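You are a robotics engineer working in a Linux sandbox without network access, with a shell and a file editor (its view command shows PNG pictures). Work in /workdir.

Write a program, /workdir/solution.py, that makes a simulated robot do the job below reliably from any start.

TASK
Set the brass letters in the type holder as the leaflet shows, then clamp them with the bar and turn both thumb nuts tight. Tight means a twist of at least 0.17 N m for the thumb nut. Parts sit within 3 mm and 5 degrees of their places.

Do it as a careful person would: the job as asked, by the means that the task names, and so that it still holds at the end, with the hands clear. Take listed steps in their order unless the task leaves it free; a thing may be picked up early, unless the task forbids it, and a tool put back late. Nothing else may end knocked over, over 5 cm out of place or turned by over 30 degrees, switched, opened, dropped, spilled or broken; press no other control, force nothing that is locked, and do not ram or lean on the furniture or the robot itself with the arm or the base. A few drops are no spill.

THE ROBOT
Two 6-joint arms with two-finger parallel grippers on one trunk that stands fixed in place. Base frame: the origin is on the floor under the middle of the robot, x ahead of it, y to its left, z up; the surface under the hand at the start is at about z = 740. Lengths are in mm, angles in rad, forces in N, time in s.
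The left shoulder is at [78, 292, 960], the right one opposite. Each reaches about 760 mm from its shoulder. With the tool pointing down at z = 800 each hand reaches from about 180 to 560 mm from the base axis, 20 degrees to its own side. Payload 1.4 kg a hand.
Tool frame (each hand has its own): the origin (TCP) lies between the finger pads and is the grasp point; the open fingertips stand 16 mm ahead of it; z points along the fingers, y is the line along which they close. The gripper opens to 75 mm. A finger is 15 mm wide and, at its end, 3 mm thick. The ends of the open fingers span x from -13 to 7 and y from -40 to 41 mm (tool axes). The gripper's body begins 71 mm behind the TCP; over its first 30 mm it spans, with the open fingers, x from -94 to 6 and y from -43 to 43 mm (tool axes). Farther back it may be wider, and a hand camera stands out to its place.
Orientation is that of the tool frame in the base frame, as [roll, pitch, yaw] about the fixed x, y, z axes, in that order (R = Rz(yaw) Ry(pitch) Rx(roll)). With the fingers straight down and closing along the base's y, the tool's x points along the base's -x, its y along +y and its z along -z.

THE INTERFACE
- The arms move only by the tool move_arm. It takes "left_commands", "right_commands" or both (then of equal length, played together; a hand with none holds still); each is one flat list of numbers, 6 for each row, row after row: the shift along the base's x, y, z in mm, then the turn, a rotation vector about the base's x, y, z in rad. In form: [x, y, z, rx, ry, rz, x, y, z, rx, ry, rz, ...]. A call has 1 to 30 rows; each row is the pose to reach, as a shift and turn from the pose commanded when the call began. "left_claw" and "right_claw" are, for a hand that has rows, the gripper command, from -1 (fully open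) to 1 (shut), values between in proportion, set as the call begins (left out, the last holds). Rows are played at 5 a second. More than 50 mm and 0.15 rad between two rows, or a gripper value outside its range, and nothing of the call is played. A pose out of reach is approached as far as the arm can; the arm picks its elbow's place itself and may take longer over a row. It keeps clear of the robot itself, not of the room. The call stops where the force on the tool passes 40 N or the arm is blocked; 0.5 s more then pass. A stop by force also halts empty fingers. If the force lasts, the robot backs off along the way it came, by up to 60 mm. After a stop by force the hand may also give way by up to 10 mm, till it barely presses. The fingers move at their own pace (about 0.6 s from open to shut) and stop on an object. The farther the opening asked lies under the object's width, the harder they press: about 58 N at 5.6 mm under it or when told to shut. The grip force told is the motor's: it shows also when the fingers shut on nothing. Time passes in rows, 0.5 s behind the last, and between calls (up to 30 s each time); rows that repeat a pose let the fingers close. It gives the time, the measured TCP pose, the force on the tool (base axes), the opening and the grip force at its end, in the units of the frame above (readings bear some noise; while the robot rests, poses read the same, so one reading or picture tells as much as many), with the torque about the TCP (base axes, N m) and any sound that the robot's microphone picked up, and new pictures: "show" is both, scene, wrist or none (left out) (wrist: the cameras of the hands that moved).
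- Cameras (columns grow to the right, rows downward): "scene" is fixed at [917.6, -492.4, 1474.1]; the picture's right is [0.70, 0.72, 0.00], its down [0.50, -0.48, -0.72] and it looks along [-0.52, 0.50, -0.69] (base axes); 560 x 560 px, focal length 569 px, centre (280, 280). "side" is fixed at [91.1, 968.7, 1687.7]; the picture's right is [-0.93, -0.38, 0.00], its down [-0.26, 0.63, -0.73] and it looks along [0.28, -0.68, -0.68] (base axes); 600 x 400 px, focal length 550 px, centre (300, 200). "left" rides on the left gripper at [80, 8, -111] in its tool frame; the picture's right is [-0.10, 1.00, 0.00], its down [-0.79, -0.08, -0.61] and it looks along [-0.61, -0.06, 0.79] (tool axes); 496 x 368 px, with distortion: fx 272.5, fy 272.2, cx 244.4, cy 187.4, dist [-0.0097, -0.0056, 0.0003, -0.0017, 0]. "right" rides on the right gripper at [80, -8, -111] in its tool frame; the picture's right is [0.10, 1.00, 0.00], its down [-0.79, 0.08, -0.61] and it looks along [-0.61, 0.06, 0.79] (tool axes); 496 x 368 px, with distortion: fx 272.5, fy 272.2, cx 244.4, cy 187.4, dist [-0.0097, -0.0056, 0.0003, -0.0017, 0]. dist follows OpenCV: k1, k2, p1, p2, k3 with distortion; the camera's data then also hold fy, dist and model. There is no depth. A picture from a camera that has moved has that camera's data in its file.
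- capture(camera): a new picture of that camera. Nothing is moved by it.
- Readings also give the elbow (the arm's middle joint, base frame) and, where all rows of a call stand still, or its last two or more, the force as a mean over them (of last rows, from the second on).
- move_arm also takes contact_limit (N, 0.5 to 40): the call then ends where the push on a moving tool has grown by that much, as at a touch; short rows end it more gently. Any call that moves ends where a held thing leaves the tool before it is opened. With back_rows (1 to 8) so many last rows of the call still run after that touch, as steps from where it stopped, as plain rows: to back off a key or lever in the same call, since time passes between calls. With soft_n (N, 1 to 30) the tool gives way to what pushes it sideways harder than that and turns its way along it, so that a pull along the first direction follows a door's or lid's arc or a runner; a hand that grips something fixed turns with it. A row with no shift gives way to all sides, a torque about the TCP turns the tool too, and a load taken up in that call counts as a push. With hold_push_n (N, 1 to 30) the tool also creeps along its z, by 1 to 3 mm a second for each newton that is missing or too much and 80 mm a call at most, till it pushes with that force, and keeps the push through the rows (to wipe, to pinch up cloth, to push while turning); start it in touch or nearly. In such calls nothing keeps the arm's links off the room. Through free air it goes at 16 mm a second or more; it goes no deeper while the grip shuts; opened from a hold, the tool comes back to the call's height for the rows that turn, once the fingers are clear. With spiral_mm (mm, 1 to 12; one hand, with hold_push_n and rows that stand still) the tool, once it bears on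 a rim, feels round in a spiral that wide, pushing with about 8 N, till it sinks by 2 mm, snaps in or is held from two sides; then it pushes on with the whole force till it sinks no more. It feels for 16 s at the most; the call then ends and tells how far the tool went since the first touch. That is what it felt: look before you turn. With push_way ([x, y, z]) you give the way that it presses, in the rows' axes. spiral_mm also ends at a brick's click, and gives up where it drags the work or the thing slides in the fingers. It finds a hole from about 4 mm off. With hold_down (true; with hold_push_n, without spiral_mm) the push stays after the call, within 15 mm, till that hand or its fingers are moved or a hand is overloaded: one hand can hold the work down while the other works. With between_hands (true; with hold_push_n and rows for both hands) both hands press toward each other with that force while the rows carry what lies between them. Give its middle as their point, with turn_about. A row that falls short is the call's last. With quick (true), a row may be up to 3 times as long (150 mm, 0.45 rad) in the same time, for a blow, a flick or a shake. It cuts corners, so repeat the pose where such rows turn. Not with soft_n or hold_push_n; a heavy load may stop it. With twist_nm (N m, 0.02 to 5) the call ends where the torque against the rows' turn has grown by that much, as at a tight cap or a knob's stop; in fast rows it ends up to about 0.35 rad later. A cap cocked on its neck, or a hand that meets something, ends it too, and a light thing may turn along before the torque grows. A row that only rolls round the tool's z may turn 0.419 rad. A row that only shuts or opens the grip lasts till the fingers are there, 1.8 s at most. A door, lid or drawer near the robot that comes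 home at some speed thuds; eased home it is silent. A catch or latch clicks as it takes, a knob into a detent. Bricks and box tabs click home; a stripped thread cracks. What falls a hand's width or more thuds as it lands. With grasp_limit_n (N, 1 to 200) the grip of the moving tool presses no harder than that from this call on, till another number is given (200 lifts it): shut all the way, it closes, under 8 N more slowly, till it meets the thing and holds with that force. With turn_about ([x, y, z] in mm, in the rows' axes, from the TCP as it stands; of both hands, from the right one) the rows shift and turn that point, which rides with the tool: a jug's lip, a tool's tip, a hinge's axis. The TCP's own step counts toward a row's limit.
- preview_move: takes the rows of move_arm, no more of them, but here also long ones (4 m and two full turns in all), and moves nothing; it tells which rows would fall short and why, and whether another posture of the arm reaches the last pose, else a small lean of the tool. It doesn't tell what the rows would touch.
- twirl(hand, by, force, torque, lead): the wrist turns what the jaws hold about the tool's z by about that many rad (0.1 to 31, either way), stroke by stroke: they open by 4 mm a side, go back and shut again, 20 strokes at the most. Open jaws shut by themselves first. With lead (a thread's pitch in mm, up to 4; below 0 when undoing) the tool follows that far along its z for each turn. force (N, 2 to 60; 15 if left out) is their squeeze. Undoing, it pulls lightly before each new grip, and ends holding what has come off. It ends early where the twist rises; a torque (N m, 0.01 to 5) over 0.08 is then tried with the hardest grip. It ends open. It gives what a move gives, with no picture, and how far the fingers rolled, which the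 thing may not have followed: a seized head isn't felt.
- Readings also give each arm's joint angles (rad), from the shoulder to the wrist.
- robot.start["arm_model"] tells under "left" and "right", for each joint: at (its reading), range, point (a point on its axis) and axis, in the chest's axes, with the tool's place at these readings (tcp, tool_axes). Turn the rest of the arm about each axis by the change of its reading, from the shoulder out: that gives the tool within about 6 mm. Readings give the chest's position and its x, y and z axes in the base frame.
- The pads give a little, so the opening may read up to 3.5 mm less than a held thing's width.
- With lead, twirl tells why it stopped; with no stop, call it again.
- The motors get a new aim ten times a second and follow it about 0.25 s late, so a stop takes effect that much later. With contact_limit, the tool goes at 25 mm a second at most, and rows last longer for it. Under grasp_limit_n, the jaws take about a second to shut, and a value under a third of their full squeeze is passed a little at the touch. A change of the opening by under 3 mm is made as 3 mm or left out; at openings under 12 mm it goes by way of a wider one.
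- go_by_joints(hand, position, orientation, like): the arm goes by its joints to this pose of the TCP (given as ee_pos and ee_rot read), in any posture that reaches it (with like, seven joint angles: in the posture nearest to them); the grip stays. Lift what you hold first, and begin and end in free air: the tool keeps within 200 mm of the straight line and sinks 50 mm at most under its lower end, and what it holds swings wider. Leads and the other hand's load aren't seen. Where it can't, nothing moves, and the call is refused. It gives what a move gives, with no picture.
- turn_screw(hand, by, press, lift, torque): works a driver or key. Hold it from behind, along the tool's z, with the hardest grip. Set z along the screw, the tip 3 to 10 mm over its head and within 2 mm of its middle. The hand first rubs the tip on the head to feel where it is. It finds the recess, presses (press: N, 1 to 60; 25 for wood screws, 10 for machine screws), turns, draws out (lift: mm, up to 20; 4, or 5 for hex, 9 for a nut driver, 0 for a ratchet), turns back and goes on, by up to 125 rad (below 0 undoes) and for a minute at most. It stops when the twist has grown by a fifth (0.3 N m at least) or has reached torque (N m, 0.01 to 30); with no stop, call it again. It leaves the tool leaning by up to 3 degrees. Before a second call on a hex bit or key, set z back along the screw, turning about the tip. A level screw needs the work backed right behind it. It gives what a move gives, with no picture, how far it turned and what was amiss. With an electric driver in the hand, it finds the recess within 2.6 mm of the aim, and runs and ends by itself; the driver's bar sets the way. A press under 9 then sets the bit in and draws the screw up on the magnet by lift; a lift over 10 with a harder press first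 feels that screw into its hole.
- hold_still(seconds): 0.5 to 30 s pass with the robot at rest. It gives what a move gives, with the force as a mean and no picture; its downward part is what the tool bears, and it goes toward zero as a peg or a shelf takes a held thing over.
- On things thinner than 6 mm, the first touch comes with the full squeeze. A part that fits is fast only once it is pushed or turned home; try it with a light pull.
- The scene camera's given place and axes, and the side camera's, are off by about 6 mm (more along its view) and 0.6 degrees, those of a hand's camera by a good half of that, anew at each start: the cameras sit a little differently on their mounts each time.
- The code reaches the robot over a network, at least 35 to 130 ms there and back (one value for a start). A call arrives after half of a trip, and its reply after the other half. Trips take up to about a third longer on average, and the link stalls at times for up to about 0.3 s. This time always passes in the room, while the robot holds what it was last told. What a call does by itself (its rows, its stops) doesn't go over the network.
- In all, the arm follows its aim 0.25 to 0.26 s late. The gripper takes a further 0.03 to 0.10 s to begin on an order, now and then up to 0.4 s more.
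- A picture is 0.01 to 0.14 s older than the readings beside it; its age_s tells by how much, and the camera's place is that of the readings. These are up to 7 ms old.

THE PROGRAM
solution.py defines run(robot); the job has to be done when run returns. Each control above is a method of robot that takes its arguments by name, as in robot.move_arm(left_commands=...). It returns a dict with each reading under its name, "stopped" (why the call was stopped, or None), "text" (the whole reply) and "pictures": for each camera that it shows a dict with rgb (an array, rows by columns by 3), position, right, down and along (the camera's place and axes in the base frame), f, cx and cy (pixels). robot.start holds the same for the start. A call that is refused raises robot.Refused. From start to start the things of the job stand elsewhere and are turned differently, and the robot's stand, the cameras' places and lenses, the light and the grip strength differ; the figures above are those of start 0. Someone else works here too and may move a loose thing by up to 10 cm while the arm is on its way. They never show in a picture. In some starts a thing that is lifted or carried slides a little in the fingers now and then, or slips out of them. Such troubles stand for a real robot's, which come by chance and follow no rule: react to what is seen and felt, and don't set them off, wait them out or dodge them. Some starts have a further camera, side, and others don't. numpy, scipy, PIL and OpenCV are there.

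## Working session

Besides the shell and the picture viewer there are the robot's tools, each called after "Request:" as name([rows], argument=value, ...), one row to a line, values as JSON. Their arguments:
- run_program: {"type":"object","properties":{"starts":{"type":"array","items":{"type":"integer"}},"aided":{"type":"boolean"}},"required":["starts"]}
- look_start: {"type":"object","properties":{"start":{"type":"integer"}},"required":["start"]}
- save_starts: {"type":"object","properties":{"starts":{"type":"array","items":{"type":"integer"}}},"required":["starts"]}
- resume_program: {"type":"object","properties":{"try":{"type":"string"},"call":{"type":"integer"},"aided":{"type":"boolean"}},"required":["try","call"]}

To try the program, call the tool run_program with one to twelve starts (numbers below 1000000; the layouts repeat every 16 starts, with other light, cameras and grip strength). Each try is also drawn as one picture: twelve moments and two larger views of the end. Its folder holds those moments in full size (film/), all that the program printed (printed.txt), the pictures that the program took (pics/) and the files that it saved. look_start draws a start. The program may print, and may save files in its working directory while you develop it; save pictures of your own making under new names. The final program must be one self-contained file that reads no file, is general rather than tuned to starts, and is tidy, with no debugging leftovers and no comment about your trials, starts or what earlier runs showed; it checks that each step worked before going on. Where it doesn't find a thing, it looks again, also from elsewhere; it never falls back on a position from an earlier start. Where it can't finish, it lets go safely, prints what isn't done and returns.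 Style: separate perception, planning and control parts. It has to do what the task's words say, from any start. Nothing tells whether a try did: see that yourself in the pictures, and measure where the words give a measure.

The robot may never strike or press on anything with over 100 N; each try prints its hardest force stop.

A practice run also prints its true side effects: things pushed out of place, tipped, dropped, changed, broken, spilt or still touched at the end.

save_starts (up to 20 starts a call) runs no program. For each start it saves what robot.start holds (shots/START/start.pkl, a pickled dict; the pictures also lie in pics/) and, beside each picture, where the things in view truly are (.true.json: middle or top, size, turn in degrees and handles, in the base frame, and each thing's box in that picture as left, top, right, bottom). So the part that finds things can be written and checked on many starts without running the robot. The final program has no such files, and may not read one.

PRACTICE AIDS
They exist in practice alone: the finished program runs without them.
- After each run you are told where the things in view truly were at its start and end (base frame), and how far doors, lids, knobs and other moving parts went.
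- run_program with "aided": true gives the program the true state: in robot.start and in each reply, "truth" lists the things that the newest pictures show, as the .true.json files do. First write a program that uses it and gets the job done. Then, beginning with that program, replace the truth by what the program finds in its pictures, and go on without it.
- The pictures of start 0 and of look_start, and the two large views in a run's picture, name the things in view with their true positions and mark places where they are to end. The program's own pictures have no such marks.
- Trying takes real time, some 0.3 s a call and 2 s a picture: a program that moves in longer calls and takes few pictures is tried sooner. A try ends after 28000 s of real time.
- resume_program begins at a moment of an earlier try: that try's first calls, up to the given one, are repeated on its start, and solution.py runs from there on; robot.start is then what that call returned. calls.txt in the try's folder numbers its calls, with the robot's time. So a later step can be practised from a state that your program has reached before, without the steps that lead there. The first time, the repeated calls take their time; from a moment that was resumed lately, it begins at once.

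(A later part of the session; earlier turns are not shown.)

```bash
cd /workdir && cat src/30_view.py
```

```text
# ======================================================================================
# Perception: pictures, edges, and where the hands and the fixtures truly are
# ======================================================================================


def camera_pose(picture):
    axes = np.array([picture["right"], picture["down"], picture["along"]]).T
    return pose(picture["position"], Rotation.from_matrix(axes).as_rotvec())


def is_blue(rgb):
    return rgb[..., 2] > 1.05 * rgb[..., 0] + 7


def is_red(rgb):
    return rgb[..., 0] - rgb[..., 1] > 3 * abs(rgb[..., 1] - rgb[..., 2]) + 0.15 * rgb[..., 0] + 8


def brassiness(rgb):
    """About 1 on brass, 0 on grey, felt and wood."""
    red, green, blue = np.moveaxis(rgb, -1, 0)
    yellow = (green - blue - 0.85 * np.maximum(red - green, 0)) / (np.minimum(green, 170) + 22)
    return np.clip((yellow - 0.045) / 0.1, 0, 1) * (red > 0.9 * green)


class View:
    """One picture of a hand's camera. `camera` and `tool` are set by the calibration."""

    def __init__(self, picture, side, opening):
        self.side, self.opening = side, opening
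        self.focal = np.array([picture["f"], picture.get("fy", picture["f"])])
        self.centre = np.array([picture["cx"], picture["cy"]]) - 0.5
        self.dist = picture.get("dist", np.zeros(5))
        rgb = cv2.GaussianBlur(np.asarray(picture["rgb"], np.float32), (0, 0), 0.6)
        some = rgb[::4, ::4].reshape(-1, 3) + 1
        grey = some[(some.min(1) > 60) & (some.max(1) < np.minimum(1.35 * some.min(1), 250))]
        cast = np.median(grey / grey.mean(1, keepdims=True), 0) if len(grey) > 200 else np.ones(3)
        self.rgb = (rgb / cast).astype(np.float32)
        self.shine = self.rgb[..., 0] + self.rgb[..., 1] - 0.6 * self.rgb[..., 2]
        self.size = np.array(rgb.shape[1::-1])
        glare = np.minimum(rgb[..., 0], rgb[..., 1]) > 246
        self.rgb[glare, 2] = np.minimum(self.rgb[glare, 2], 0.8 * self.rgb[glare, 1])
        self.rgb[glare, 0] = self.rgb[glare, 1]
        self.brass = brassiness(self.rgb)
        self.camera = self.tool = np.eye(4)
        self.hidden = np.zeros(rgb.shape[:2], np.uint8)

    @property
    def eye(self):
        return self.camera[:3, 3]

    def _distort(self, flat):
        x, y = flat[..., 0], flat[..., 1]
        k1, k2, p1, p2 = self.dist[:4]
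        r = x * x + y * y
        radial = 1 + k1 * r + k2 * r * r
        return np.stack([x * radial + 2 * p1 * x * y + p2 * (r + 2 * x * x),
                         y * radial + 2 * p2 * x * y + p1 * (r + 2 * y * y)], -1)

    def project(self, points):
        local = (points - self.eye) @ self.camera[:3, :3]
        flat = np.clip(local[..., :2] / np.maximum(local[..., 2:], 1e-3), -2, 2)
        return self._distort(flat) * self.focal + self.centre

    def slope(self, points):
        """How the pixels of points move with the points."""
        local = (points - self.eye) @ self.camera[:3, :3]
        depth = np.maximum(local[..., 2:], 1.0)
        axes = self.camera[:3, :3].T
        return (axes[:2] - (local[..., :2] / depth)[..., None] * axes[2]) * (self.focal / depth)[..., None]

    def on_level(self, pixels, z):
        """Where the rays through pixels meet a level plane."""
        seen = flat = (np.asarray(pixels, float) - self.centre) / self.focal
        for _ in range(2):
            flat = flat + seen - self._distort(flat)
        rays = np.concatenate([flat, np.ones_like(flat[..., :1])], -1) @ self.camera[:3, :3].T
        return self.eye + rays * ((z - self.eye[2]) / np.minimum(rays[..., 2], -1e-3))[..., None]

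    def sample(self, image, pixels):
        where = pixels.reshape(-1, 2).astype(np.float32)
        count = len(where)
        where = np.resize(where, (count // 512 + 1, 512, 2))
        values = cv2.remap(image, where, None, cv2.INTER_LINEAR, borderMode=cv2.BORDER_REPLICATE)
        return values.reshape(-1, *image.shape[2:])[:count].reshape(pixels.shape[:-1] + image.shape[2:])

    def shows(self, pixels, hidden=None):
        """Whether pixels lie in the picture and are not hidden."""
        inside = ((pixels > 2) & (pixels < self.size - 3)).all(-1)
        spot = np.clip(np.round(pixels).astype(int), 0, self.size - 1)
        return inside & ((self.hidden if hidden is None else hidden)[spot[..., 1], spot[..., 0]] == 0)

    def paint(self, solids, grow=0):
        """The pixels covered by convex solids, each given by its corners."""
        mask = np.zeros_like(self.hidden)
        for corners in solids:
            if ((corners - self.eye) @ self.camera[:3, 2]).min() > 5:
                cv2.fillConvexPoly(mask, cv2.convexHull((self.project(corners) * 8).astype(np.int32)), 1, shift=3)
        return cv2.dilate(mask, np.ones((2 * grow + 1,) * 2, np.uint8)) if grow else mask

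    def trace(self, outline, reach, hidden=None):
        """Search across each point of an outline for its edge: which were found, where, and the normals."""
        pixels, slope = self.project(outline.points), self.slope(outline.points)
        along = (slope @ outline.along[..., None])[..., 0]
        normal = unit(along[:, ::-1] * (1, -1))
        normal *= np.sign(np.einsum("ni,nij,nj->n", normal, slope, outline.outward))[:, None]
        steps = np.arange(-np.ceil(reach) - 2, np.ceil(reach) + 2.1, 0.5)
        spots = pixels[:, None] + steps[:, None] * normal[:, None]
        colours, kind = self.sample(self.rgb, spots), outline.kind[:, None]
        change = (colours[:, 2:] - colours[:, :-2])[:, 3:-3]
        rise = np.where(kind < BRASS, np.einsum("nsc,nc->ns", change, EDGE_COLOURS[outline.kind % BRASS]), norm(change))
        inner, outer = colours[:, :-8], colours[:, 8:]
        fits = np.select([kind == BLUE, kind == RED, kind == BRASS],
                         [is_blue(inner) & ~is_blue(outer), is_red(colours[:, 1:-7]),
                          brassiness(inner) > brassiness(outer) + 0.3], True)
        fits = fits[:, 1:-1] & (rise[:, 1:-1] >= np.maximum(np.maximum(rise[:, 2:], rise[:, :-2]), 3))
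        rows = np.arange(len(rise))
        best = np.argmax(rise[:, 1:-1] * fits * (1 - 0.3 * (steps[5:-5] / reach) ** 2), 1)
        before, peak, after = (rise[rows, best + k] for k in range(3))
        offset = steps[5:-5][best] + 0.25 * (before - after) / np.minimum(before - 2 * peak + after, -1e-6)
        good = fits[rows, best]
        found = pixels + (good * offset)[:, None] * normal
        return good & self.shows(pixels, hidden) & self.shows(found, hidden), found, normal

    def misfit(self, points, found, normal):
        """Distances (pixels) of points from their edges, and how these change with the points."""
        return ((self.project(points) - found) * normal).sum(-1), (normal[:, None] @ self.slope(points))[:, 0]


def trust(residual, scale):
    """Weights that shut out what fits badly."""
    return 1 / (1 + (residual / scale) ** 2) ** 2


def find_patch(views, is_colour, half, z, cell, near=None, yaws=range(-24, 25, 2)):
    """Best place for a coloured rectangle on a level plane: x, y, yaw, and the share of it seen."""
    xs, ys = np.arange(60, 860, cell), np.arange(-800, 800, cell)
    points = grid(xs, ys, [z]).reshape(len(xs), len(ys), 3)
    votes, count = np.zeros((2, len(xs), len(ys)), np.float32)
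    for view in views:
        pixels = view.project(points)
        seen = view.shows(pixels)
        votes += seen * (1.4 * is_colour(view.sample(view.rgb, pixels)) - 0.4)
        count += seen
    votes /= np.maximum(count, 1)
    if near is not None:
        votes[~near(points)] = 0
    span = np.arange(-(int(norm(half) / cell) + 6), int(norm(half) / cell) + 7) * cell
    best = (0, 0, 0, -1)
    for yaw in np.multiply(yaws, DEG):
        local = abs(grid(span, span, [0]) @ spin(Z, yaw)[:3, :3])[:, :2].reshape(len(span), len(span), 2)
        inside, band = (local < half).all(-1), (local < np.add(half, 4 * cell)).all(-1)
        kernel = (inside / inside.sum() - 0.5 * (band & ~inside) / max(inside.sum(), (band & ~inside).sum()))
        score = cv2.filter2D(votes, -1, kernel.astype(np.float32), borderType=cv2.BORDER_CONSTANT)
        i, j = np.unravel_index(np.argmax(score), score.shape)
        best = max(best, (xs[i], ys[j], yaw, score[i, j]), key=lambda entry: entry[3])
    return np.array(best[:3]), best[3]


def find_stripe(view):
    """The pixels of both ends of the holder's red stripe, and whether all of it shows; None if it is not there."""
    place, share = find_patch([view], is_red, np.array([3.1, STRIPE[2]]), TABLE + RAIL, 2.0)
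    if share < 0.4:
        return None
    frame = pose((*place[:2], TABLE + RAIL), place[2] * Z)
    pixels = np.argwhere(is_red(view.rgb) & (view.hidden == 0))[:, ::-1]
    local = carry(inv(frame), view.on_level(pixels, TABLE + RAIL))
    local = local[(abs(local[:, 0]) < 9) & (abs(local[:, 1]) < STRIPE[2] + 60)]
    line, (low, high) = np.polyfit(local[:, 1], local[:, 0], 1), np.percentile(local[:, 1], [0.3, 99.7])
    along = lambda ys: view.project(carry(frame, np.c_[np.polyval(line, ys), ys, 0 * ys]))
    whole = view.shows(along(np.linspace(low - 8, high + 8, 60))).all() and 0.8 < (high - low) / STRIPE[2] / 2 < 1.2
    return along(np.array([low, high])), whole


class Calibration:
    """Least-squares estimate of the arms' errors, the cameras' mounts and the fixtures' places.

    Each arm has joint offsets, joint flex under load, backlash, a step of its base and a step of
    its camera. Each fixture (holder, left tray, right tray) has x, y and yaw.
    """

    SPREAD = np.r_[np.full(6, 2.5 * DEG), np.array([0.01, 0.1, 0.2, 0.5, 0.5, 0.5]) * DEG, np.full(6, 0.04 * DEG),
                   10, 10, 10, DEG, DEG, DEG, 4, 4, 4, np.full(3, 0.4 * DEG)]
    USUAL = np.r_[np.zeros(6), 0, 0.03, 0.02, 0.3, 0.3, 0, -0.13, -0.04, 0, -0.03, -0.07, -0.04, np.zeros(12)] * DEG
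    PART = {"left": slice(0, 30), "right": slice(30, 60)}
    EDGE_NOISE = 0.8  # pixels; neighbouring edge points err together, so more than one point's noise

    def __init__(self, chains, mounts):
        self.chains, self.mounts = chains, mounts
        self.expected = np.r_[self.USUAL, self.USUAL, np.zeros(9)]
        self.x = self.expected.copy()
        self.prior = np.diag(np.r_[self.SPREAD, self.SPREAD, np.tile([60, 60, 0.2], 3)] ** -2.0)
        self.cov = inv(self.prior)
        self.known, self.fingers_seen = [False] * 3, set()
        self.records = {side: [] for side in SIDES}

    def fixture(self, index, x=None):
        px, py, yaw = (self.x[60:] if x is None else x)[3 * index:3 * index + 3]
        return pose((px, py, TABLE), yaw * Z)

    def add_fixture(self, index, place):
        self.x[60 + 3 * index:63 + 3 * index] = self.expected[60 + 3 * index:63 + 3 * index] = place
        self.known[index] = True

    def anchor(self):
        """From now on the holder stays where it is thought to be, and all else is told relative to it."""
        self.prior[60:63, 60:63] += np.diag([1e4, 1e4, 1e8])
        self.expected[60:63] = self.x[60:63]
        self.solve()

    def mount(self, side):
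        return nudge(self.mounts[side], self.x[self.PART[side]][24:])

    def _stand(self, side):
        base = pose(self.chains[side].base)
        return nudge(base, self.x[self.PART[side]][18:24]) @ inv(base)

    def _error(self, side, q, lash):
        x, torque = self.x[self.PART[side]], self.chains[side].mechanics(q)[2]
        return x[:6] + x[6:12] * torque + x[12:18] * lash, torque

    def tool(self, side, q, lash=0.0):
        """The true tool pose at these joint readings."""
        return self._stand(side) @ self.chains[side].tool(q + self._error(side, q, lash)[0])

    def joints(self, side, tool):
        """The joint readings at which the tool truly has this pose (NaN if out of reach)."""
        q = self.chains[side].joints(inv(self._stand(side)) @ tool)
        rough = np.nan_to_num(q) - self.x[self.PART[side]][:6]
        return q - self._error(side, rough, 0.0)[0]

    def _predict(self, side, q, lash):
        """Camera poses, their derivatives by the arm's unknowns, and the scatter of single poses."""
        error, torque = self._error(side, q, lash)
        tool, jacobian, _ = self.chains[side].mechanics(q + error)
        tool = self._stand(side) @ tool
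        camera = tool @ self.mount(side)

        def relay(origin):
            turning = np.broadcast_to(np.eye(6)[3:], q.shape[:-1] + (3, 6))
            return np.concatenate([lever(camera[..., :3, 3] - origin), turning], -2)

        joints = relay(tool[..., :3, 3]) @ jacobian
        mount = np.zeros_like(joints)
        mount[..., :3, :3] = mount[..., 3:, 3:] = tool[..., :3, :3]
        basis = np.concatenate([joints, joints * torque[..., None, :], joints * lash[..., None, :],
                                relay(self.chains[side].base), mount], -1)
        scatter = joints @ np.swapaxes(joints, -1, -2) * (0.08 * DEG) ** 2
        return camera, basis, scatter + np.diag(np.repeat([0.3, 0.04 * DEG], 3) ** 2)

    def _place(self, view, camera):
        view.camera, view.tool = camera, camera @ inv(self.mount(view.side))

    def foresee(self, view, q, lash):
        """Give a view the camera pose that the readings alone suggest."""
        self._place(view, self._predict(view.side, q, lash)[0])
        solids = [carry(view.tool, solid) for solid in hand_solids(view.opening)]
        view.hidden = view.paint(solids, 2 if view.side in self.fingers_seen else 12)

    def locate(self, view, q, lash, covers=(), hint=None):
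        """Fit a view to the fixtures' edges and learn from it. Gives the number of edge points that fit.

        covers are solids that may hide edges; hint pairs points of the holder with their rough pixels.
        """
        self.foresee(view, q, lash)
        start, basis, scatter = self._predict(view.side, q, lash)
        link = np.zeros((15, 69))
        link[:6, self.PART[view.side]], link[6:, 60:] = basis, np.eye(9)
        cov = link @ self.cov @ link.T
        cov[:6, :6] += scatter
        prior, z = inv(cov), np.zeros(15)
        hidden = view.hidden | view.paint(covers, 3) | cv2.dilate((view.brass > 0.9).astype(np.uint8), None)

        def equations(index, local, found, normal):
            place = self.fixture(index, self.x[60:] + z[6:])
            points = carry(place, local)
            residual, slope = view.misfit(points, found, normal)
            rows = np.zeros((len(points), 15))
            rows[:, :6] = -np.einsum("ni,nij->nj", slope, lever(points - view.eye))
            moves = lever(points - place[:3, 3])[..., [0, 1, 5]]
            rows[:, 6 + 3 * index:9 + 3 * index] = np.einsum("ni,nij->nj", slope, moves)
            return residual, rows

        def improve(matches, scale, noise):
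            for _ in range(3):
                residual, rows = map(np.concatenate, zip(*(equations(*match) for match in matches)))
                weight = trust(residual, scale) / noise ** 2
                info, pull = rows.T @ (rows * weight[:, None]), rows.T @ (weight * residual)
                step = -np.linalg.solve(info + prior, pull + prior @ z)
                z[:] += step
                self._place(view, nudge(start, z[:6]))
            return residual, info, pull + info @ step

        if hint is not None:
            improve([(0, *hint, np.tile(axis, (len(hint[0]), 1))) for axis in np.eye(2)], 500.0, 3.0)
        reaches = (12, 7, 4, 2.5) if hint is not None or len(self.records[view.side]) < 12 else (6, 3, 2)
        for reach in reaches:
            matches, expected = [], 0
            for index in np.flatnonzero(self.known):
                local = FIXTURE_OUTLINES[index]
                outline = local.at(self.fixture(index, self.x[60:] + z[6:]))
                sight = unit(view.eye - outline.points)
                facing = (sight * outline.outward).sum(1)
                clear = np.select([outline.kind == DARK, outline.kind == LIGHT], [facing < -0.03, facing > 0.2], True)
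                keep = clear & (sight[:, 2] > 0.3) & ((outline.kind >= BLUE) | (reach < 7))
                good, found, normal = view.trace(outline[keep], reach, hidden)
                matches.append((index, local.points[keep][good], found[good], normal[good]))
                expected += view.shows(view.project(outline.points[keep]), hidden).sum()
            if sum(len(match[1]) for match in matches) < 15:
                self._place(view, start)
                return 0
            residual, info, pull = improve(matches, max(0.7, reach / 2.5), max(self.EDGE_NOISE, reach / 3))
        fitting = int((abs(residual) < 1).sum())
        if fitting < 0.58 * expected or z @ prior @ z > 150:
            self._place(view, start)
            return 0
        values, vectors = np.linalg.eigh(info)
        strong = values > 1e-4
        root = (vectors * np.sqrt(values * strong)).T
        target = -(vectors.T @ pull) * strong / np.sqrt(np.maximum(values, 1e-4))
        soften = inv(np.linalg.cholesky(np.eye(15) + root[:, :6] @ scatter @ root[:, :6].T))
        self.records[view.side].append((q, lash, view.camera, self.x[60:] + z[6:], soften @ root, soften @ target))
        self.solve()
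        self._place(view, view.camera)
        return fitting

    def fit_fingers(self, view):
        """Learn from the fingertips in a view how the camera sits on the hand."""
        local, part = finger_outline(view.opening), self.PART[view.side]
        index = np.arange(part.start + 24, part.stop)
        prior, step, nothing = inv(self.cov[np.ix_(index, index)]), np.zeros(6), 0 * view.hidden
        for reach in (14, 8, 4, 2, 2):
            view.camera = nudge(self.mounts[view.side], self.x[index] + step)
            good, found, normal = view.trace(local, reach, nothing)
            residual, slope = view.misfit(local.points[good], found[good], normal[good])
            rows = -np.einsum("ni,nij->nj", slope, lever(local.points[good] - view.eye))
            weight = trust(residual, reach) / self.EDGE_NOISE ** 2
            info = rows.T @ (rows * weight[:, None])
            step = step - np.linalg.solve(info + prior, rows.T @ (weight * residual) + prior @ step)
        if (abs(residual) < 1).sum() < 0.7 * len(local.points):
            return False
        total = self.prior @ self.expected
        total[index] += (info + prior) @ step + info @ self.x[index]
        self.prior[np.ix_(index, index)] += info
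        self.expected = np.linalg.solve(self.prior, total)
        self.fingers_seen.add(view.side)
        self.solve()
        return True

    def solve(self):
        for _ in range(2):
            info, pull = self.prior.copy(), self.prior @ (self.x - self.expected)
            for side, records in self.records.items():
                if not records:
                    continue
                q, lash, camera, fixtures, root, target = map(np.array, zip(*records))
                predicted, basis, _ = self._predict(side, q, lash)
                away = np.concatenate([gap(predicted, camera), self.x[60:] - fixtures], 1)
                residual = (root @ away[..., None])[..., 0] - target
                rows = np.zeros((len(q), 15, 69))
                rows[..., self.PART[side]], rows[..., 60:] = root[..., :6] @ basis, root[..., 6:]
                weight = np.ones(len(q)) if len(q) < 4 else 1 / (1 + (residual ** 2).sum(1) / 30)
                rows, residual = rows * weight[:, None, None] ** 0.5, residual * weight[:, None] ** 0.5
                rows = rows.reshape(-1, 69)
                info, pull = info + rows.T @ rows, pull + rows.T @ residual.ravel()
            self.cov = inv(info)
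            self.x = self.x - self.cov @ pull
```

```bash
cd /workdir && cat src/35_fit.py src/45_world.py
```

```text
# ======================================================================================
# Perception: reading and fitting single parts
# ======================================================================================


def pieces_of(kind, place):
    return [carry(place, piece) for piece in SHAPES[kind].pieces]


@lru_cache(maxsize=4000)
def draw_face(kind, slant, blur):
    """The top and the walls of a face's relief as seen aslant, and the grid on which they are given."""
    slant, top = np.array(slant), ink(kind)
    level, relief = (NUT_HEIGHT, 0.0) if kind == "nut" else (TYPE_HEIGHT, TYPE_HEIGHT - BODY_HEIGHT)
    walls = np.max([np.roll(top, np.round(slant * relief * k / 3 / GRAIN).astype(int), (0, 1)) for k in range(4)], 0)
    span = np.arange(-12, 13) * GRAIN / blur
    offsets = grid(span, span)
    kernel = np.exp(-0.5 * ((offsets @ inv(np.eye(2) + np.outer(slant, slant))) * offsets).sum(1))
    drawn = cv2.filter2D(np.dstack([top, walls - top]), -1, (kernel / kernel.sum()).reshape(len(span), -1))
    half = (7.5, 7.5) if kind == "nut" else (BODY_DEPTH / 2 - 1.4, WIDTHS[kind] / 2 - 1.4)
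    xs, ys = (3 * (np.arange(-int(h / CELL), int(h / CELL) + 1) + round(s * relief / CELL)) for h, s in zip(half, slant))
    drawn = drawn[np.ix_((xs + SHEET).clip(0, 2 * SHEET), (ys + SHEET).clip(0, 2 * SHEET))]
    return drawn[..., 0], drawn[..., 1], grid(xs * GRAIN, ys * GRAIN, [level]).astype(np.float32)


def face_sight(view, place):
    """How a view sees the face of a part: the cosine, the slant, and the blur in mm."""
    sight = carry(inv(place), view.eye) - 25 * Z
    slant = np.round(10 * sight[:2] / max(sight[2], 0.25 * norm(sight))) / 10
    return unit(sight)[2], tuple(slant), round(0.95 * norm(sight) / view.focal[0], 1)


def evidence(kind, likeness):
    """How strongly a likeness speaks for a kind; a narrow glyph explains less than a wide one."""
    return -np.log(1.03 - max(likeness, 0) ** 2) * WIDTHS.get(kind, 18.0) ** 0.5


def read_face(view, place, reach, kinds, turns, hidden=None):
    """Search the plane of a face for glyphs. Gives for each kind its likeness and pose, the best first."""
    span = np.arange(-int((reach + 14) / CELL), int((reach + 14) / CELL) + 1) * CELL
    plane = grid(span, span, [NUT_HEIGHT if "nut" in kinds else TYPE_HEIGHT])
    best = {kind: (kind, -1.0, place) for kind in kinds}
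    for frame in place @ spin(Z, np.asarray(turns, float)):
        pixels = view.project(carry(frame, plane))
        patch = view.sample(view.shine, pixels).reshape(len(span), -1)
        unseen = cv2.blur((~view.shows(pixels, hidden)).reshape(patch.shape).astype(np.float32), (19, 19)) > 0.15
        for kind in kinds:
            top, walls, points = draw_face(kind, *face_sight(view, frame)[1:])
            score = cv2.matchTemplate(patch, top + 0.5 * walls, cv2.TM_CCOEFF_NORMED)
            i, j = np.array(top.shape) // 2
            xs, ys = span[i:-i] - points[:, 0].mean(), span[j:-j] - points[:, 1].mean()
            score[unseen[i:-i, j:-j] | (np.hypot(xs[:, None], ys) > reach)] = -1
            row, column = np.unravel_index(np.argmax(score), score.shape)
            if score[row, column] > best[kind][1]:
                best[kind] = kind, float(score[row, column]), frame @ pose((xs[row], ys[column], 0))
    return sorted(best.values(), key=lambda entry: -evidence(*entry[:2]))


def face_equations(view, kind, place, hidden):
    """The likeness of a face, and points on it with their misfits, slopes and weights; None if it is not seen."""
    cosine, slant, blur = face_sight(view, place)
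    if cosine < 0.25:
        return None
    top, walls, local = draw_face(kind, slant, blur)
    blur /= cosine ** 0.5
    inset = np.c_[local[:, :2] - local[0, :2], local[-1, :2] - local[:, :2]]
    rim = np.exp(-0.5 * ((inset + 0.5) / (blur + 0.2)) ** 2)  # stray light from the face's four edges
    points = carry(place, local)
    pixels = view.project(points)
    seen = view.shows(pixels, hidden)
    if seen.mean() < 0.65:
        return None
    top, walls, local, rim, points, pixels = (a[seen] for a in (top.ravel(), walls.ravel(), local, rim, points, pixels))
    values = view.sample(view.shine, pixels).astype(float)
    gains = np.linalg.lstsq(np.c_[top, walls, top ** 0, rim], values, rcond=1e-3)[0]
    shade = top + walls * np.clip(gains[1] / max(gains[0], 1), 0, 0.9)
    likeness = float(np.corrcoef(shade, values + 1e-4 * shade)[0, 1])
    gradient = np.stack([view.sample(view.shine, pixels + d) - view.sample(view.shine, pixels - d)
                         for d in np.eye(2) / 2], -1)
    centre = carry(place, SHAPES[kind].middle)
    rows = np.einsum("ni,nij->nj", (gradient[:, None] @ view.slope(points))[:, 0], lever(points - centre))
    basis = np.linalg.qr(np.c_[shade, top ** 0, shade[:, None] * local[:, :2], rim])[0]
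    rest, rows = values - basis @ (basis.T @ values), rows - basis @ (basis.T @ rows)
    noise = rest.std() + 1e-3
    return likeness, rest, rows, trust(rest, 4 * noise) * (0.25 / blur / noise) ** 2


def passage(origins, ways, low, high):
    """Where lines enter and leave a box; they miss it if they would leave before they enter."""
    ends = np.sort((np.array([low, high])[:, None] - origins) / (ways + 1e-9), 0)
    return ends[0].max(-1), ends[1].min(-1)


def silhouette(view, kind, place):
    """The edges along which a part stands out from its background."""
    shape = SHAPES[kind]
    sight = unit(carry(inv(place), view.eye) - shape.points)
    first, second = (sight * shape.first).sum(1), (sight * shape.second).sum(1)
    keep = first * second < 0
    if kind in WIDTHS:  # a block's face is dark, and brass behind brass shows no edge
        keep &= (shape.points[:, 2] < BODY_HEIGHT - 0.01) | (sight[:, 2] < 0)
    outward = unit(shape.first * abs(second)[:, None] + shape.second * abs(first)[:, None])
    if kind in WIDTHS:
        for low, high in shape.boxes:
            keep &= np.greater(*passage(shape.points + 0.5 * outward, sight, low, high))
    return Outline(shape.points - 0.4 * outward, shape.along, outward, np.full(len(keep), BRASS))[keep].at(place)


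@dataclass
class Fit:
    """A part's pose in a view, with how well its face and its outline agree there (NaN: not seen)."""

    kind: str
    pose: np.ndarray
    face: float
    outline: float


FREE = np.diag([6, 6, 6, 0.2, 0.2, 0.2])
LEVEL = np.diag([6, 6, 0, 0, 0, 0.2])


def fit_part(view, kind, place, spread, masks=(None, None), reaches=(4, 3, 2, 2, 2), face=True):
    """Refine a part's pose from its face and its outline.

    The columns of spread are the steps, about the part's middle, by which the pose may be off.
    The masks hold the pixels that cannot show the face, and those that cannot show the outline.
    """
    middle = pose(SHAPES[kind].middle)
    start, z = place @ middle, np.zeros(spread.shape[1])
    for reach in reaches:
        outline = silhouette(view, kind, place)
        expected = view.shows(view.project(outline.points), masks[1]).sum()
        good, found, normal = view.trace(outline, reach, masks[1])
        misfit, slope = view.misfit(outline.points[good], found[good], normal[good])
        rows = np.einsum("ni,nij->nj", slope, lever(outline.points[good] - carry(place, SHAPES[kind].middle)))
        parts = [(misfit, rows, trust(misfit, max(1.2, reach / 1.5)) / 1.5 ** 2)]
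        glyph = face_equations(view, kind, place, masks[0]) if face else None
        residual, rows, weight = map(np.concatenate, zip(*parts, *([glyph[1:]] if glyph else [])))
        rows = rows @ spread
        z = z - np.linalg.solve(rows.T @ (rows * weight[:, None]) + np.eye(len(z)), rows.T @ (weight * residual) + z)
        place = nudge(start, spread @ z) @ inv(middle)
    share = trust(misfit, 2.0).sum() / expected if expected > 10 else np.nan
    return Fit(kind, place, glyph[0] if glyph else np.nan, share)


def cover(view, kind, place, masks):
    """How much of a part's picture is brass, how much of a band round it, and how much of it shows."""
    body = view.paint(pieces_of(kind, place))
    band = (cv2.dilate(body, np.ones((7, 7), np.uint8)) > body) & (masks[1] == 0)
    inside = (body > 0) & (masks[0] == 0)
    showing = view.shows(view.project(carry(place, SHAPES[kind].points)), masks[0]).mean()
    return view.brass[inside].sum() / max(inside.sum(), 1), view.brass[band].sum() / max(band.sum(), 1), showing


def match_outlines(view, guesses, reach, blocked):
    """Shift each guess (kind, pose) over the table to where its picture covers the brass best; best first."""
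    centre = view.project(carry(guesses[0][1], SHAPES[guesses[0][0]].middle))
    scale = view.focal[0] / norm(guesses[0][1][:3, 3] - view.eye)
    small, large = int(24 * scale) + 4, int((24 + reach) * scale) + 4
    window = lambda image, half: cv2.getRectSubPix(image, (2 * half + 1,) * 2, tuple(map(float, np.round(centre))))
    votes = window(((2 * view.brass - 1) * (blocked == 0)).astype(np.float32), large)
    found = []
    for kind, place in guesses:
        body = window(view.paint(pieces_of(kind, place)), small)
        band = cv2.dilate(body, np.ones((5, 5), np.uint8)) - body
        score = cv2.matchTemplate(votes, (body - 0.5 * band).astype(np.float32), cv2.TM_CCORR)
        shift = np.array(np.unravel_index(np.argmax(score), score.shape))[::-1] - (large - small)
        middle = carry(place, SHAPES[kind].middle)
        found.append((score.max(), kind, shifted(place, view.on_level(view.project(middle) + shift, middle[2]) - middle)))
    return [entry[1:] for entry in sorted(found, key=lambda entry: -entry[0])]


def fit_bar(views, place, spread, masks, reaches=(8, 5, 3, 2)):
    """Refine the bar's pose in several views at once."""
    z, start = np.zeros(spread.shape[1]), place
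    for reach in reaches:
        outline, parts, expected = BAR_OUTLINE.at(place), [], 0
        for view, mask in zip(views, masks):
            expected += view.shows(view.project(outline.points), mask).sum()
            good, found, normal = view.trace(outline, reach, mask)
            misfit, slope = view.misfit(outline.points[good], found[good], normal[good])
            parts.append((misfit, np.einsum("ni,nij->nj", slope, lever(outline.points[good] - place[:3, 3]))))
        misfit, rows = map(np.concatenate, zip(*parts))
        rows, weight = rows @ spread, trust(misfit, max(1.0, reach / 1.5))
        z = z - np.linalg.solve(rows.T @ (rows * weight[:, None]) + np.eye(len(z)), rows.T @ (weight * misfit) + z)
        place = nudge(start, spread @ z)
    return Fit("bar", place, np.nan, trust(misfit, 2.0).sum() / expected if expected > 20 else np.nan)


# ======================================================================================
# Perception: keeping track of the parts
# ======================================================================================


@dataclass(eq=False)
class Thing:
    """A loose part. While its face has not been read, its kind is a guess from its outline."""

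    kind: str
    pose: np.ndarray
    read: bool = False
    grain: float = 9.0  # mm a pixel in the view that gave its pose
    seen: int = 0  # the number of the view that last showed it
    looks: int = 0
    failures: int = 0
    done: bool = False
    views: list = field(default_factory=list)
    barred: list = field(default_factory=list)  # hands and grasps that failed on it where it is

    @property
    def middle(self):
        return carry(self.pose, SHAPES[self.kind].middle)

    @property
    def upright(self):
        return self.pose[2, 2] > 0.99

    def solids(self):
        return [box(self.pose, low, high) for low, high in SHAPES[self.kind].boxes]


class World:
    """What the program believes about the table."""

    def __init__(self, start):
        self.chains = {side: Chain(start, side) for side in SIDES}
        mounts = {}
        for side in SIDES:
            turn = Rotation.from_euler("xyz", start[f"{side}_ee_rot"]).as_rotvec()
            mounts[side] = inv(pose(start[f"{side}_ee_pos"], turn)) @ camera_pose(start["pictures"][side])
        self.calibration = Calibration(self.chains, mounts)
        self.things = []
        self.views = 0

    @property
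    def holder(self):
        return self.calibration.fixture(0)

    def pieces(self):
        return [piece for thing in self.things for piece in pieces_of(thing.kind, thing.pose)]

    def walls(self):
        """The tall things that stand still."""
        return robot_solids(self.chains) + (leaflet_solids(self.holder) if self.calibration.known[0] else [])

    def space(self, without=(), holder=True):
        solids = self.walls()
        if self.calibration.known[0] and holder:
            solids.append(box(self.holder, (-HOLDER_HALF[0], -HOLDER_HALF[1], 0), (*HOLDER_HALF, SPINE)))
            solids += [box(self.holder, (-3, y - 3, 0), (3, y + 3, STUD_TOP)) for y in (-STUD_Y, STUD_Y)]
        for index in (1, 2):
            if self.calibration.known[index]:
                solids.append(box(self.calibration.fixture(index), (*np.negative(TRAY_HALF), 0), (*TRAY_HALF, FELT - TABLE)))
        if self.calibration.known[2]:
            solids += [box(self.calibration.fixture(2), (x - 6, -100, 0), (x + 6, -50, 16)) for x in (-60, 60)]
        return Space(solids + [solid for thing in self.things if thing not in without for solid in thing.solids()])

    def grounds(self, point):
        """The heights of the level tops that a part with its middle over this point may rest on."""
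        local = abs(carry(inv(self.holder), point))[:2]
        if (local < HOLDER_HALF).all():
            return [TABLE + FLOOR, TABLE + RAIL] if local[1] < ROWS[0][2] else [TABLE + RAIL]
        for index in (1, 2):
            local = abs(carry(inv(self.calibration.fixture(index)), point))[:2]
            if self.calibration.known[index] and (local < TRAY_HALF).all():
                return [FELT]
        return [TABLE]

    def on_table(self, points):
        local = (points - self.holder[:3, 3]) @ self.holder[:3, :3]
        behind = (local[..., 0] > 146) & (abs(local[..., 1] + 38) < 215)
        return (local[..., 0] > -235) & (local[..., 0] < 260) & (abs(local[..., 1]) < 560) & ~behind

    def in_sight(self, view, point):
        """Whether a point lies over the table, with no wall between it and the camera."""
        for place, half in self.walls():
            eye, end = carry(inv(place), np.array([view.eye, point]))
            enter, leave = passage(eye[None], end - eye, -half, half)
            if max(enter[0], 0) < min(leave[0], 1):
                return False
        return bool(self.on_table(point))

    def masks(self, view, point, thing=None):
        """The pixels that other things hide in front of a point, and those that they take up at all."""
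        others = [other for other in self.things if other is not thing and other.kind != "lump"
                  and (other.kind == "bar" or unit(other.middle - view.eye) @ unit(point - view.eye) > 0.9)]
        nearer = [other for other in others if other.kind != "bar"
                  and norm((other.middle - view.eye)[:2]) < norm((point - view.eye)[:2])]
        paint = lambda things, grow: view.paint([p for t in things for p in pieces_of(t.kind, t.pose)], grow)
        return view.hidden | paint(nearer, 0), view.hidden | paint(others, 2)

    def lower(self, view, kind, place, height):
        """Move a part along the line of sight till its lowest corner is at this height."""
        ray = carry(place, SHAPES[kind].middle * (1, 1, 1.6)) - view.eye
        return shifted(place, ray * (height - carry(place, SHAPES[kind].corners)[:, 2].min()) / min(ray[2], -1.0))

    def refine(self, view, kind, place, masks, face=True):
        """Fit a part freely; if it then nearly rests on a level top, make it rest there."""
        fit = fit_part(view, kind, place, FREE, masks, face=face)
        ups = RESTS[:, 2, :3] @ fit.pose[:3, :3].T
        up = ups[np.argmax(ups[:, 2])]
        low = carry(fit.pose, SHAPES[kind].corners)[:, 2].min()
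        if up[2] < np.cos(10 * DEG):
            if abs(low - TABLE) < 6:
                fit.pose = self.lower(view, kind, fit.pose, TABLE)
            return fit
        centre = pose(SHAPES[kind].middle * (1, 1, 1.6))
        place = nudge(fit.pose @ centre, np.r_[0, 0, 0, np.cross(up, Z)]) @ inv(centre)
        for height in sorted((TABLE, TABLE + FLOOR, FELT, TABLE + RAIL), key=lambda height: abs(height - low)):
            laid = self.lower(view, kind, place, height)
            close = abs(height - low) < 0.03 * norm(laid[:3, 3] - view.eye) + 2
            if close and height in self.grounds(carry(laid, SHAPES[kind].middle)):
                return fit_part(view, kind, laid, LEVEL, masks, (2, 2, 2), face)
        return fit

    def read(self, view, faces, reach, turns, masks, kinds=tuple(WIDTHS)):
        """The best fit of a glyph or a nut near any of these poses of a face; None if nothing fits."""
        guesses = [guess for place in faces if face_sight(view, place)[0] > 0.35
                   for guess in read_face(view, place, reach, kinds, turns, masks[0])[:4] if guess[1] > 0.55]
        fits = [self.refine(view, kind, place, masks) for kind, _, place in guesses]
        fits = [fit for fit in fits if fit.face > 0.935 and not fit.outline < 0.15 + 0.3 * (fit.kind == "nut")
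                and cover(view, fit.kind, fit.pose, masks)[0] > 0.15]
        return max(fits, key=lambda fit: evidence(fit.kind, fit.face), default=None)

    def guess_lying(self, view, thing, masks):
        """The lying block whose outline agrees best with all close views of a thing."""
        turns = [spin(Z, yaw) @ RESTS[rest] for rest in (1, 3) for yaw in np.arange(0, 360, 15) * DEG]
        turns += [spin(Z, yaw) @ RESTS[5] for yaw in np.arange(0, 180, 20) * DEG]
        ground = self.grounds(thing.middle)[-1]
        guesses = [(kind, resting(kind, turn, thing.middle, ground)) for kind in "ILTV" for turn in turns]
        guesses = match_outlines(view, guesses, 14, masks[1])[:8] + [(thing.kind, thing.pose)] * (thing.kind in WIDTHS)
        flip = lambda kind, place: nudge(place @ pose(SHAPES[kind].middle), np.pi * np.eye(6)[5]) @ pose(-SHAPES[kind].middle)
        guesses += [(kind, flip(kind, place)) for kind, place in guesses[:3] + guesses[8:]]
        thing.views = thing.views[-3:] + [view]
        best = (0.45, "lump", thing.pose)
        all_masks = [self.masks(seen, thing.middle, thing) for seen in thing.views]
        for kind, place in guesses:
            scores = []
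            for seen, seen_masks in zip(thing.views, all_masks):
                fit = fit_part(seen, kind, place, LEVEL, seen_masks, (4, 2, 2), face=False)
                inside, round_it, _ = cover(seen, kind, fit.pose, seen_masks)
                blank = face_sight(seen, place)[0] > 0.45  # a face in plain sight would have been read
                scores.append((np.nan_to_num(fit.outline) + inside - round_it) / 2 - 0.3 * blank)
                place = fit.pose
            best = max(best, (np.mean(scores), kind, place), key=lambda entry: entry[0])
        return best[1:] if best[1] != "lump" else ("lump", resting("lump", RESTS[0], thing.middle, ground))

    def identify(self, view, thing):
        """Try to tell what an unread thing is."""
        masks, ground = self.masks(view, thing.middle, thing), self.grounds(thing.middle)[-1]
        under = lambda height: pose(view.on_level(view.project(thing.middle), ground + 0.6 * height) * (1, 1, 0) + ground * Z)
        fit = self.read(view, [under(NUT_HEIGHT)], 14, [0], masks, ("nut",))
        fit = fit or self.read(view, [under(TYPE_HEIGHT)], 18, np.arange(0, 360, 15) * DEG, masks)
        if not fit and norm(thing.middle - view.eye) < 240:
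            thing.kind, thing.pose = self.guess_lying(view, thing, masks)
            if thing.kind != "lump":
                ends = [thing.pose, thing.pose @ pose(BODY_HEIGHT * Z, np.pi * X)]
                fit = self.read(view, ends, 7, np.arange(4) * np.pi / 2, masks)
        if fit:
            self.take(thing, view, fit)

    def take(self, thing, view, fit):
        thing.kind, thing.pose, thing.read, thing.views = fit.kind, fit.pose, True, []
        thing.grain, thing.seen = self.grain(view, fit.pose), self.views

    @staticmethod
    def grain(view, place):
        return norm(place[:3, 3] - view.eye) / view.focal[0] / max(face_sight(view, place)[0], 0.3) ** 0.5

    def follow(self, view, thing):
        """Check a known thing against a view. Tells whether it is still there."""
        masks = self.masks(view, thing.middle, thing)
        inside, _, showing = cover(view, thing.kind, thing.pose, masks)
        if showing < 0.8:
            return True
        if inside < 0.08:
            return False
        if not thing.read:
            self.identify(view, thing)
            thing.seen = self.views
            return True
        grain, cosine = self.grain(view, thing.pose), face_sight(view, thing.pose)[0]
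        if cosine > 0.4 and grain < 1.3:
            kinds = tuple(WIDTHS) if thing.kind in WIDTHS and grain < 0.9 * thing.grain else (thing.kind,)
            fit = self.read(view, [thing.pose], 6, [0], masks, kinds)
            if fit and (grain < max(1.3 * thing.grain, 0.8) or norm(fit.pose[:3, 3] - thing.pose[:3, 3]) > 5):
                self.take(thing, view, fit)
            return bool(fit) or thing.done or showing < 0.97 or cosine < 0.6
        if not thing.upright and norm(thing.middle - view.eye) < 220:
            fit = self.refine(view, thing.kind, thing.pose, masks, face=False)
            if fit.outline > 0.55:
                thing.pose, thing.seen = fit.pose, self.views
            return not fit.outline < 0.25
        return True

    def discover(self, view):
        """Add the brass in a view that no known thing explains."""
        for _ in range(20):
            known = view.paint(self.pieces(), 4)
            loose = ((view.brass > 0.6) & (known == 0) & (view.hidden == 0)).astype(np.uint8)
            loose = cv2.morphologyEx(cv2.morphologyEx(loose, cv2.MORPH_OPEN, np.ones((2, 2))), cv2.MORPH_CLOSE, np.ones((5, 5)))
            depth = cv2.distanceTransform(loose, cv2.DIST_L2, 3)
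            count, labels, stats, centres = cv2.connectedComponentsWithStats(loose)
            blobs = []
            for label in range(1, count):
                own = depth * (labels == label)
                core = np.argwhere(own > 0.7 * own.max())[:, ::-1]
                pixel = core[np.argmin(norm(core - centres[label]))]
                point = view.on_level(pixel, TABLE + 18)
                scale = norm(point - view.eye) / view.focal[0]
                if (own.max() * scale > 4.5 and 130 < stats[label, 4] * scale ** 2 < 5000 and scale < 1.35
                        and unit(view.eye - point)[2] > 0.55 and self.in_sight(view, point)):
                    blobs.append((scale, point))
            blobs = [blob for blob in blobs if all(norm((blob[1] - thing.middle)[:2]) > 14 for thing in self.things)]
            if not blobs:
                return
            point = min(blobs, key=lambda blob: blob[0])[1]
            self.things.append(Thing("lump", resting("lump", RESTS[0], point, self.grounds(point)[-1]), seen=self.views))
            self.identify(view, self.things[-1])
            self.merge(self.things[-1])

    def find_bar(self, views):
        """Search views for a bright strip with the bar's outline."""
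        steel = lambda rgb: np.minimum(rgb.min(-1), 170) / 170 * ~is_blue(rgb)
        on_tray = lambda points: (abs(carry(inv(self.calibration.fixture(2)), points)[..., :2]) < TRAY_HALF).all(-1)
        for near, height in ((on_tray, FELT + 8), (self.on_table, FELT), (self.on_table, TABLE + RAIL + 12)):
            tried = []
            for _ in range(3):
                fresh = lambda points: near(points) & np.all([depth_in(points, solid) > 0 for solid in tried], 0)
                found, _ = find_patch(views, steel, np.array(BAR_HALF), height + BAR_HEIGHT, 3.0, fresh, range(0, 180, 3))
                place = pose((*found[:2], height), found[2] * Z)
                fit = fit_bar(views, place, self.bar_spread(place, 3.0), [view.hidden for view in views], (12, 8, 5, 3, 2))
                if fit.outline > 0.66:
                    self.things = [thing for thing in self.things if thing.kind != "bar"] + [Thing("bar", fit.pose, True)]
                    return self.things[-1]
                tried.append(box(place, (-25, -160, -50), (25, 160, 50)))
        return None

    @staticmethod
    def bar_spread(place, scale):
        return np.kron(np.eye(2), place[:3, :3]) * [3, 3, 2, 0.01, 0.001, 0.02] * scale

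    def find_held(self, view, thing):
        """Where a held part sits between the fingers; None if it does not show."""
        spread = np.kron(np.eye(2), view.tool[:3, :3]) * [4, 0.3, 2.5, 0.008, 0.1, 0.008]
        if thing.kind == "bar":
            fit = fit_bar([view], thing.pose, spread, [view.hidden])
            return fit if fit.outline > 0.5 else None
        masks, starts = (view.hidden, view.hidden), [thing.pose]
        if face_sight(view, thing.pose)[0] > 0.35:
            starts.append(read_face(view, thing.pose, 9, (thing.kind,), [0], view.hidden)[0][2])
        fits = [fit_part(view, thing.kind, start, spread, masks, (8, 5, 3, 2, 2)) for start in starts]
        fit = max(fits, key=lambda fit: np.nan_to_num(fit.face) + 0.1 * np.nan_to_num(fit.outline))
        return fit if fit.face > 0.88 or (fit.outline > 0.4 and not fit.face < 0.7) else None

    def pinpoint(self, view, thing):
        """A thing's pose as it stands to the camera of this view, trusting the picture more than the heights."""
        masks = self.masks(view, thing.middle, thing)
        fit = fit_part(view, thing.kind, thing.pose, np.diag([4, 4, 1.5, 0.01, 0.01, 0.08]), masks, (3, 2, 2))
        return fit.pose if fit.face > 0.9 or fit.outline > 0.5 else thing.pose

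    def crowded(self, place, kind):
        """Whether a part at this pose would meet another."""
        points = carry(place, SHAPES[kind].points)
        return any(depth_in(points, solid).min() < 4 for thing in self.things for solid in thing.solids())

    def settled(self, thing):
        """The pose to which a part falls that was let go on an edge."""
        turn = shifted(thing.pose, -thing.pose[:3, 3])
        ups = RESTS[:, 2, :3] @ turn[:3, :3].T
        axis = np.cross(ups[np.argmax(ups[:, 2])], Z)
        fallen = thing.middle + 17 * np.cross(axis, Z)
        return resting(thing.kind, spin(unit(axis), np.arcsin(norm(axis))) @ turn, fallen, self.grounds(fallen)[0])

    def merge(self, thing):
        """Drop what is known of others that take up the place of this thing."""
        reach = lambda other: 22 if other.kind == "lump" and thing.read else 11
        self.things = [other for other in self.things if other is thing or other.kind == "bar"
                       or norm((other.middle - thing.middle)[:2]) > reach(other)]

    def observe(self, view):
        """Bring the things up to date with a view."""
        self.views += 1
        for thing in sorted(self.things, key=lambda thing: (not thing.read, norm(thing.middle - view.eye))):
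            near = norm(thing.middle - view.eye) < 370 and unit(view.eye - thing.middle)[2] > 0.35
            if thing not in self.things or thing.kind == "bar" or not near:
                continue
            if view.shows(view.project(thing.middle)) and self.in_sight(view, thing.middle):
                if not self.follow(view, thing):
                    self.things.remove(thing)
                elif thing.seen == self.views:
                    self.merge(thing)
        self.discover(view)
```

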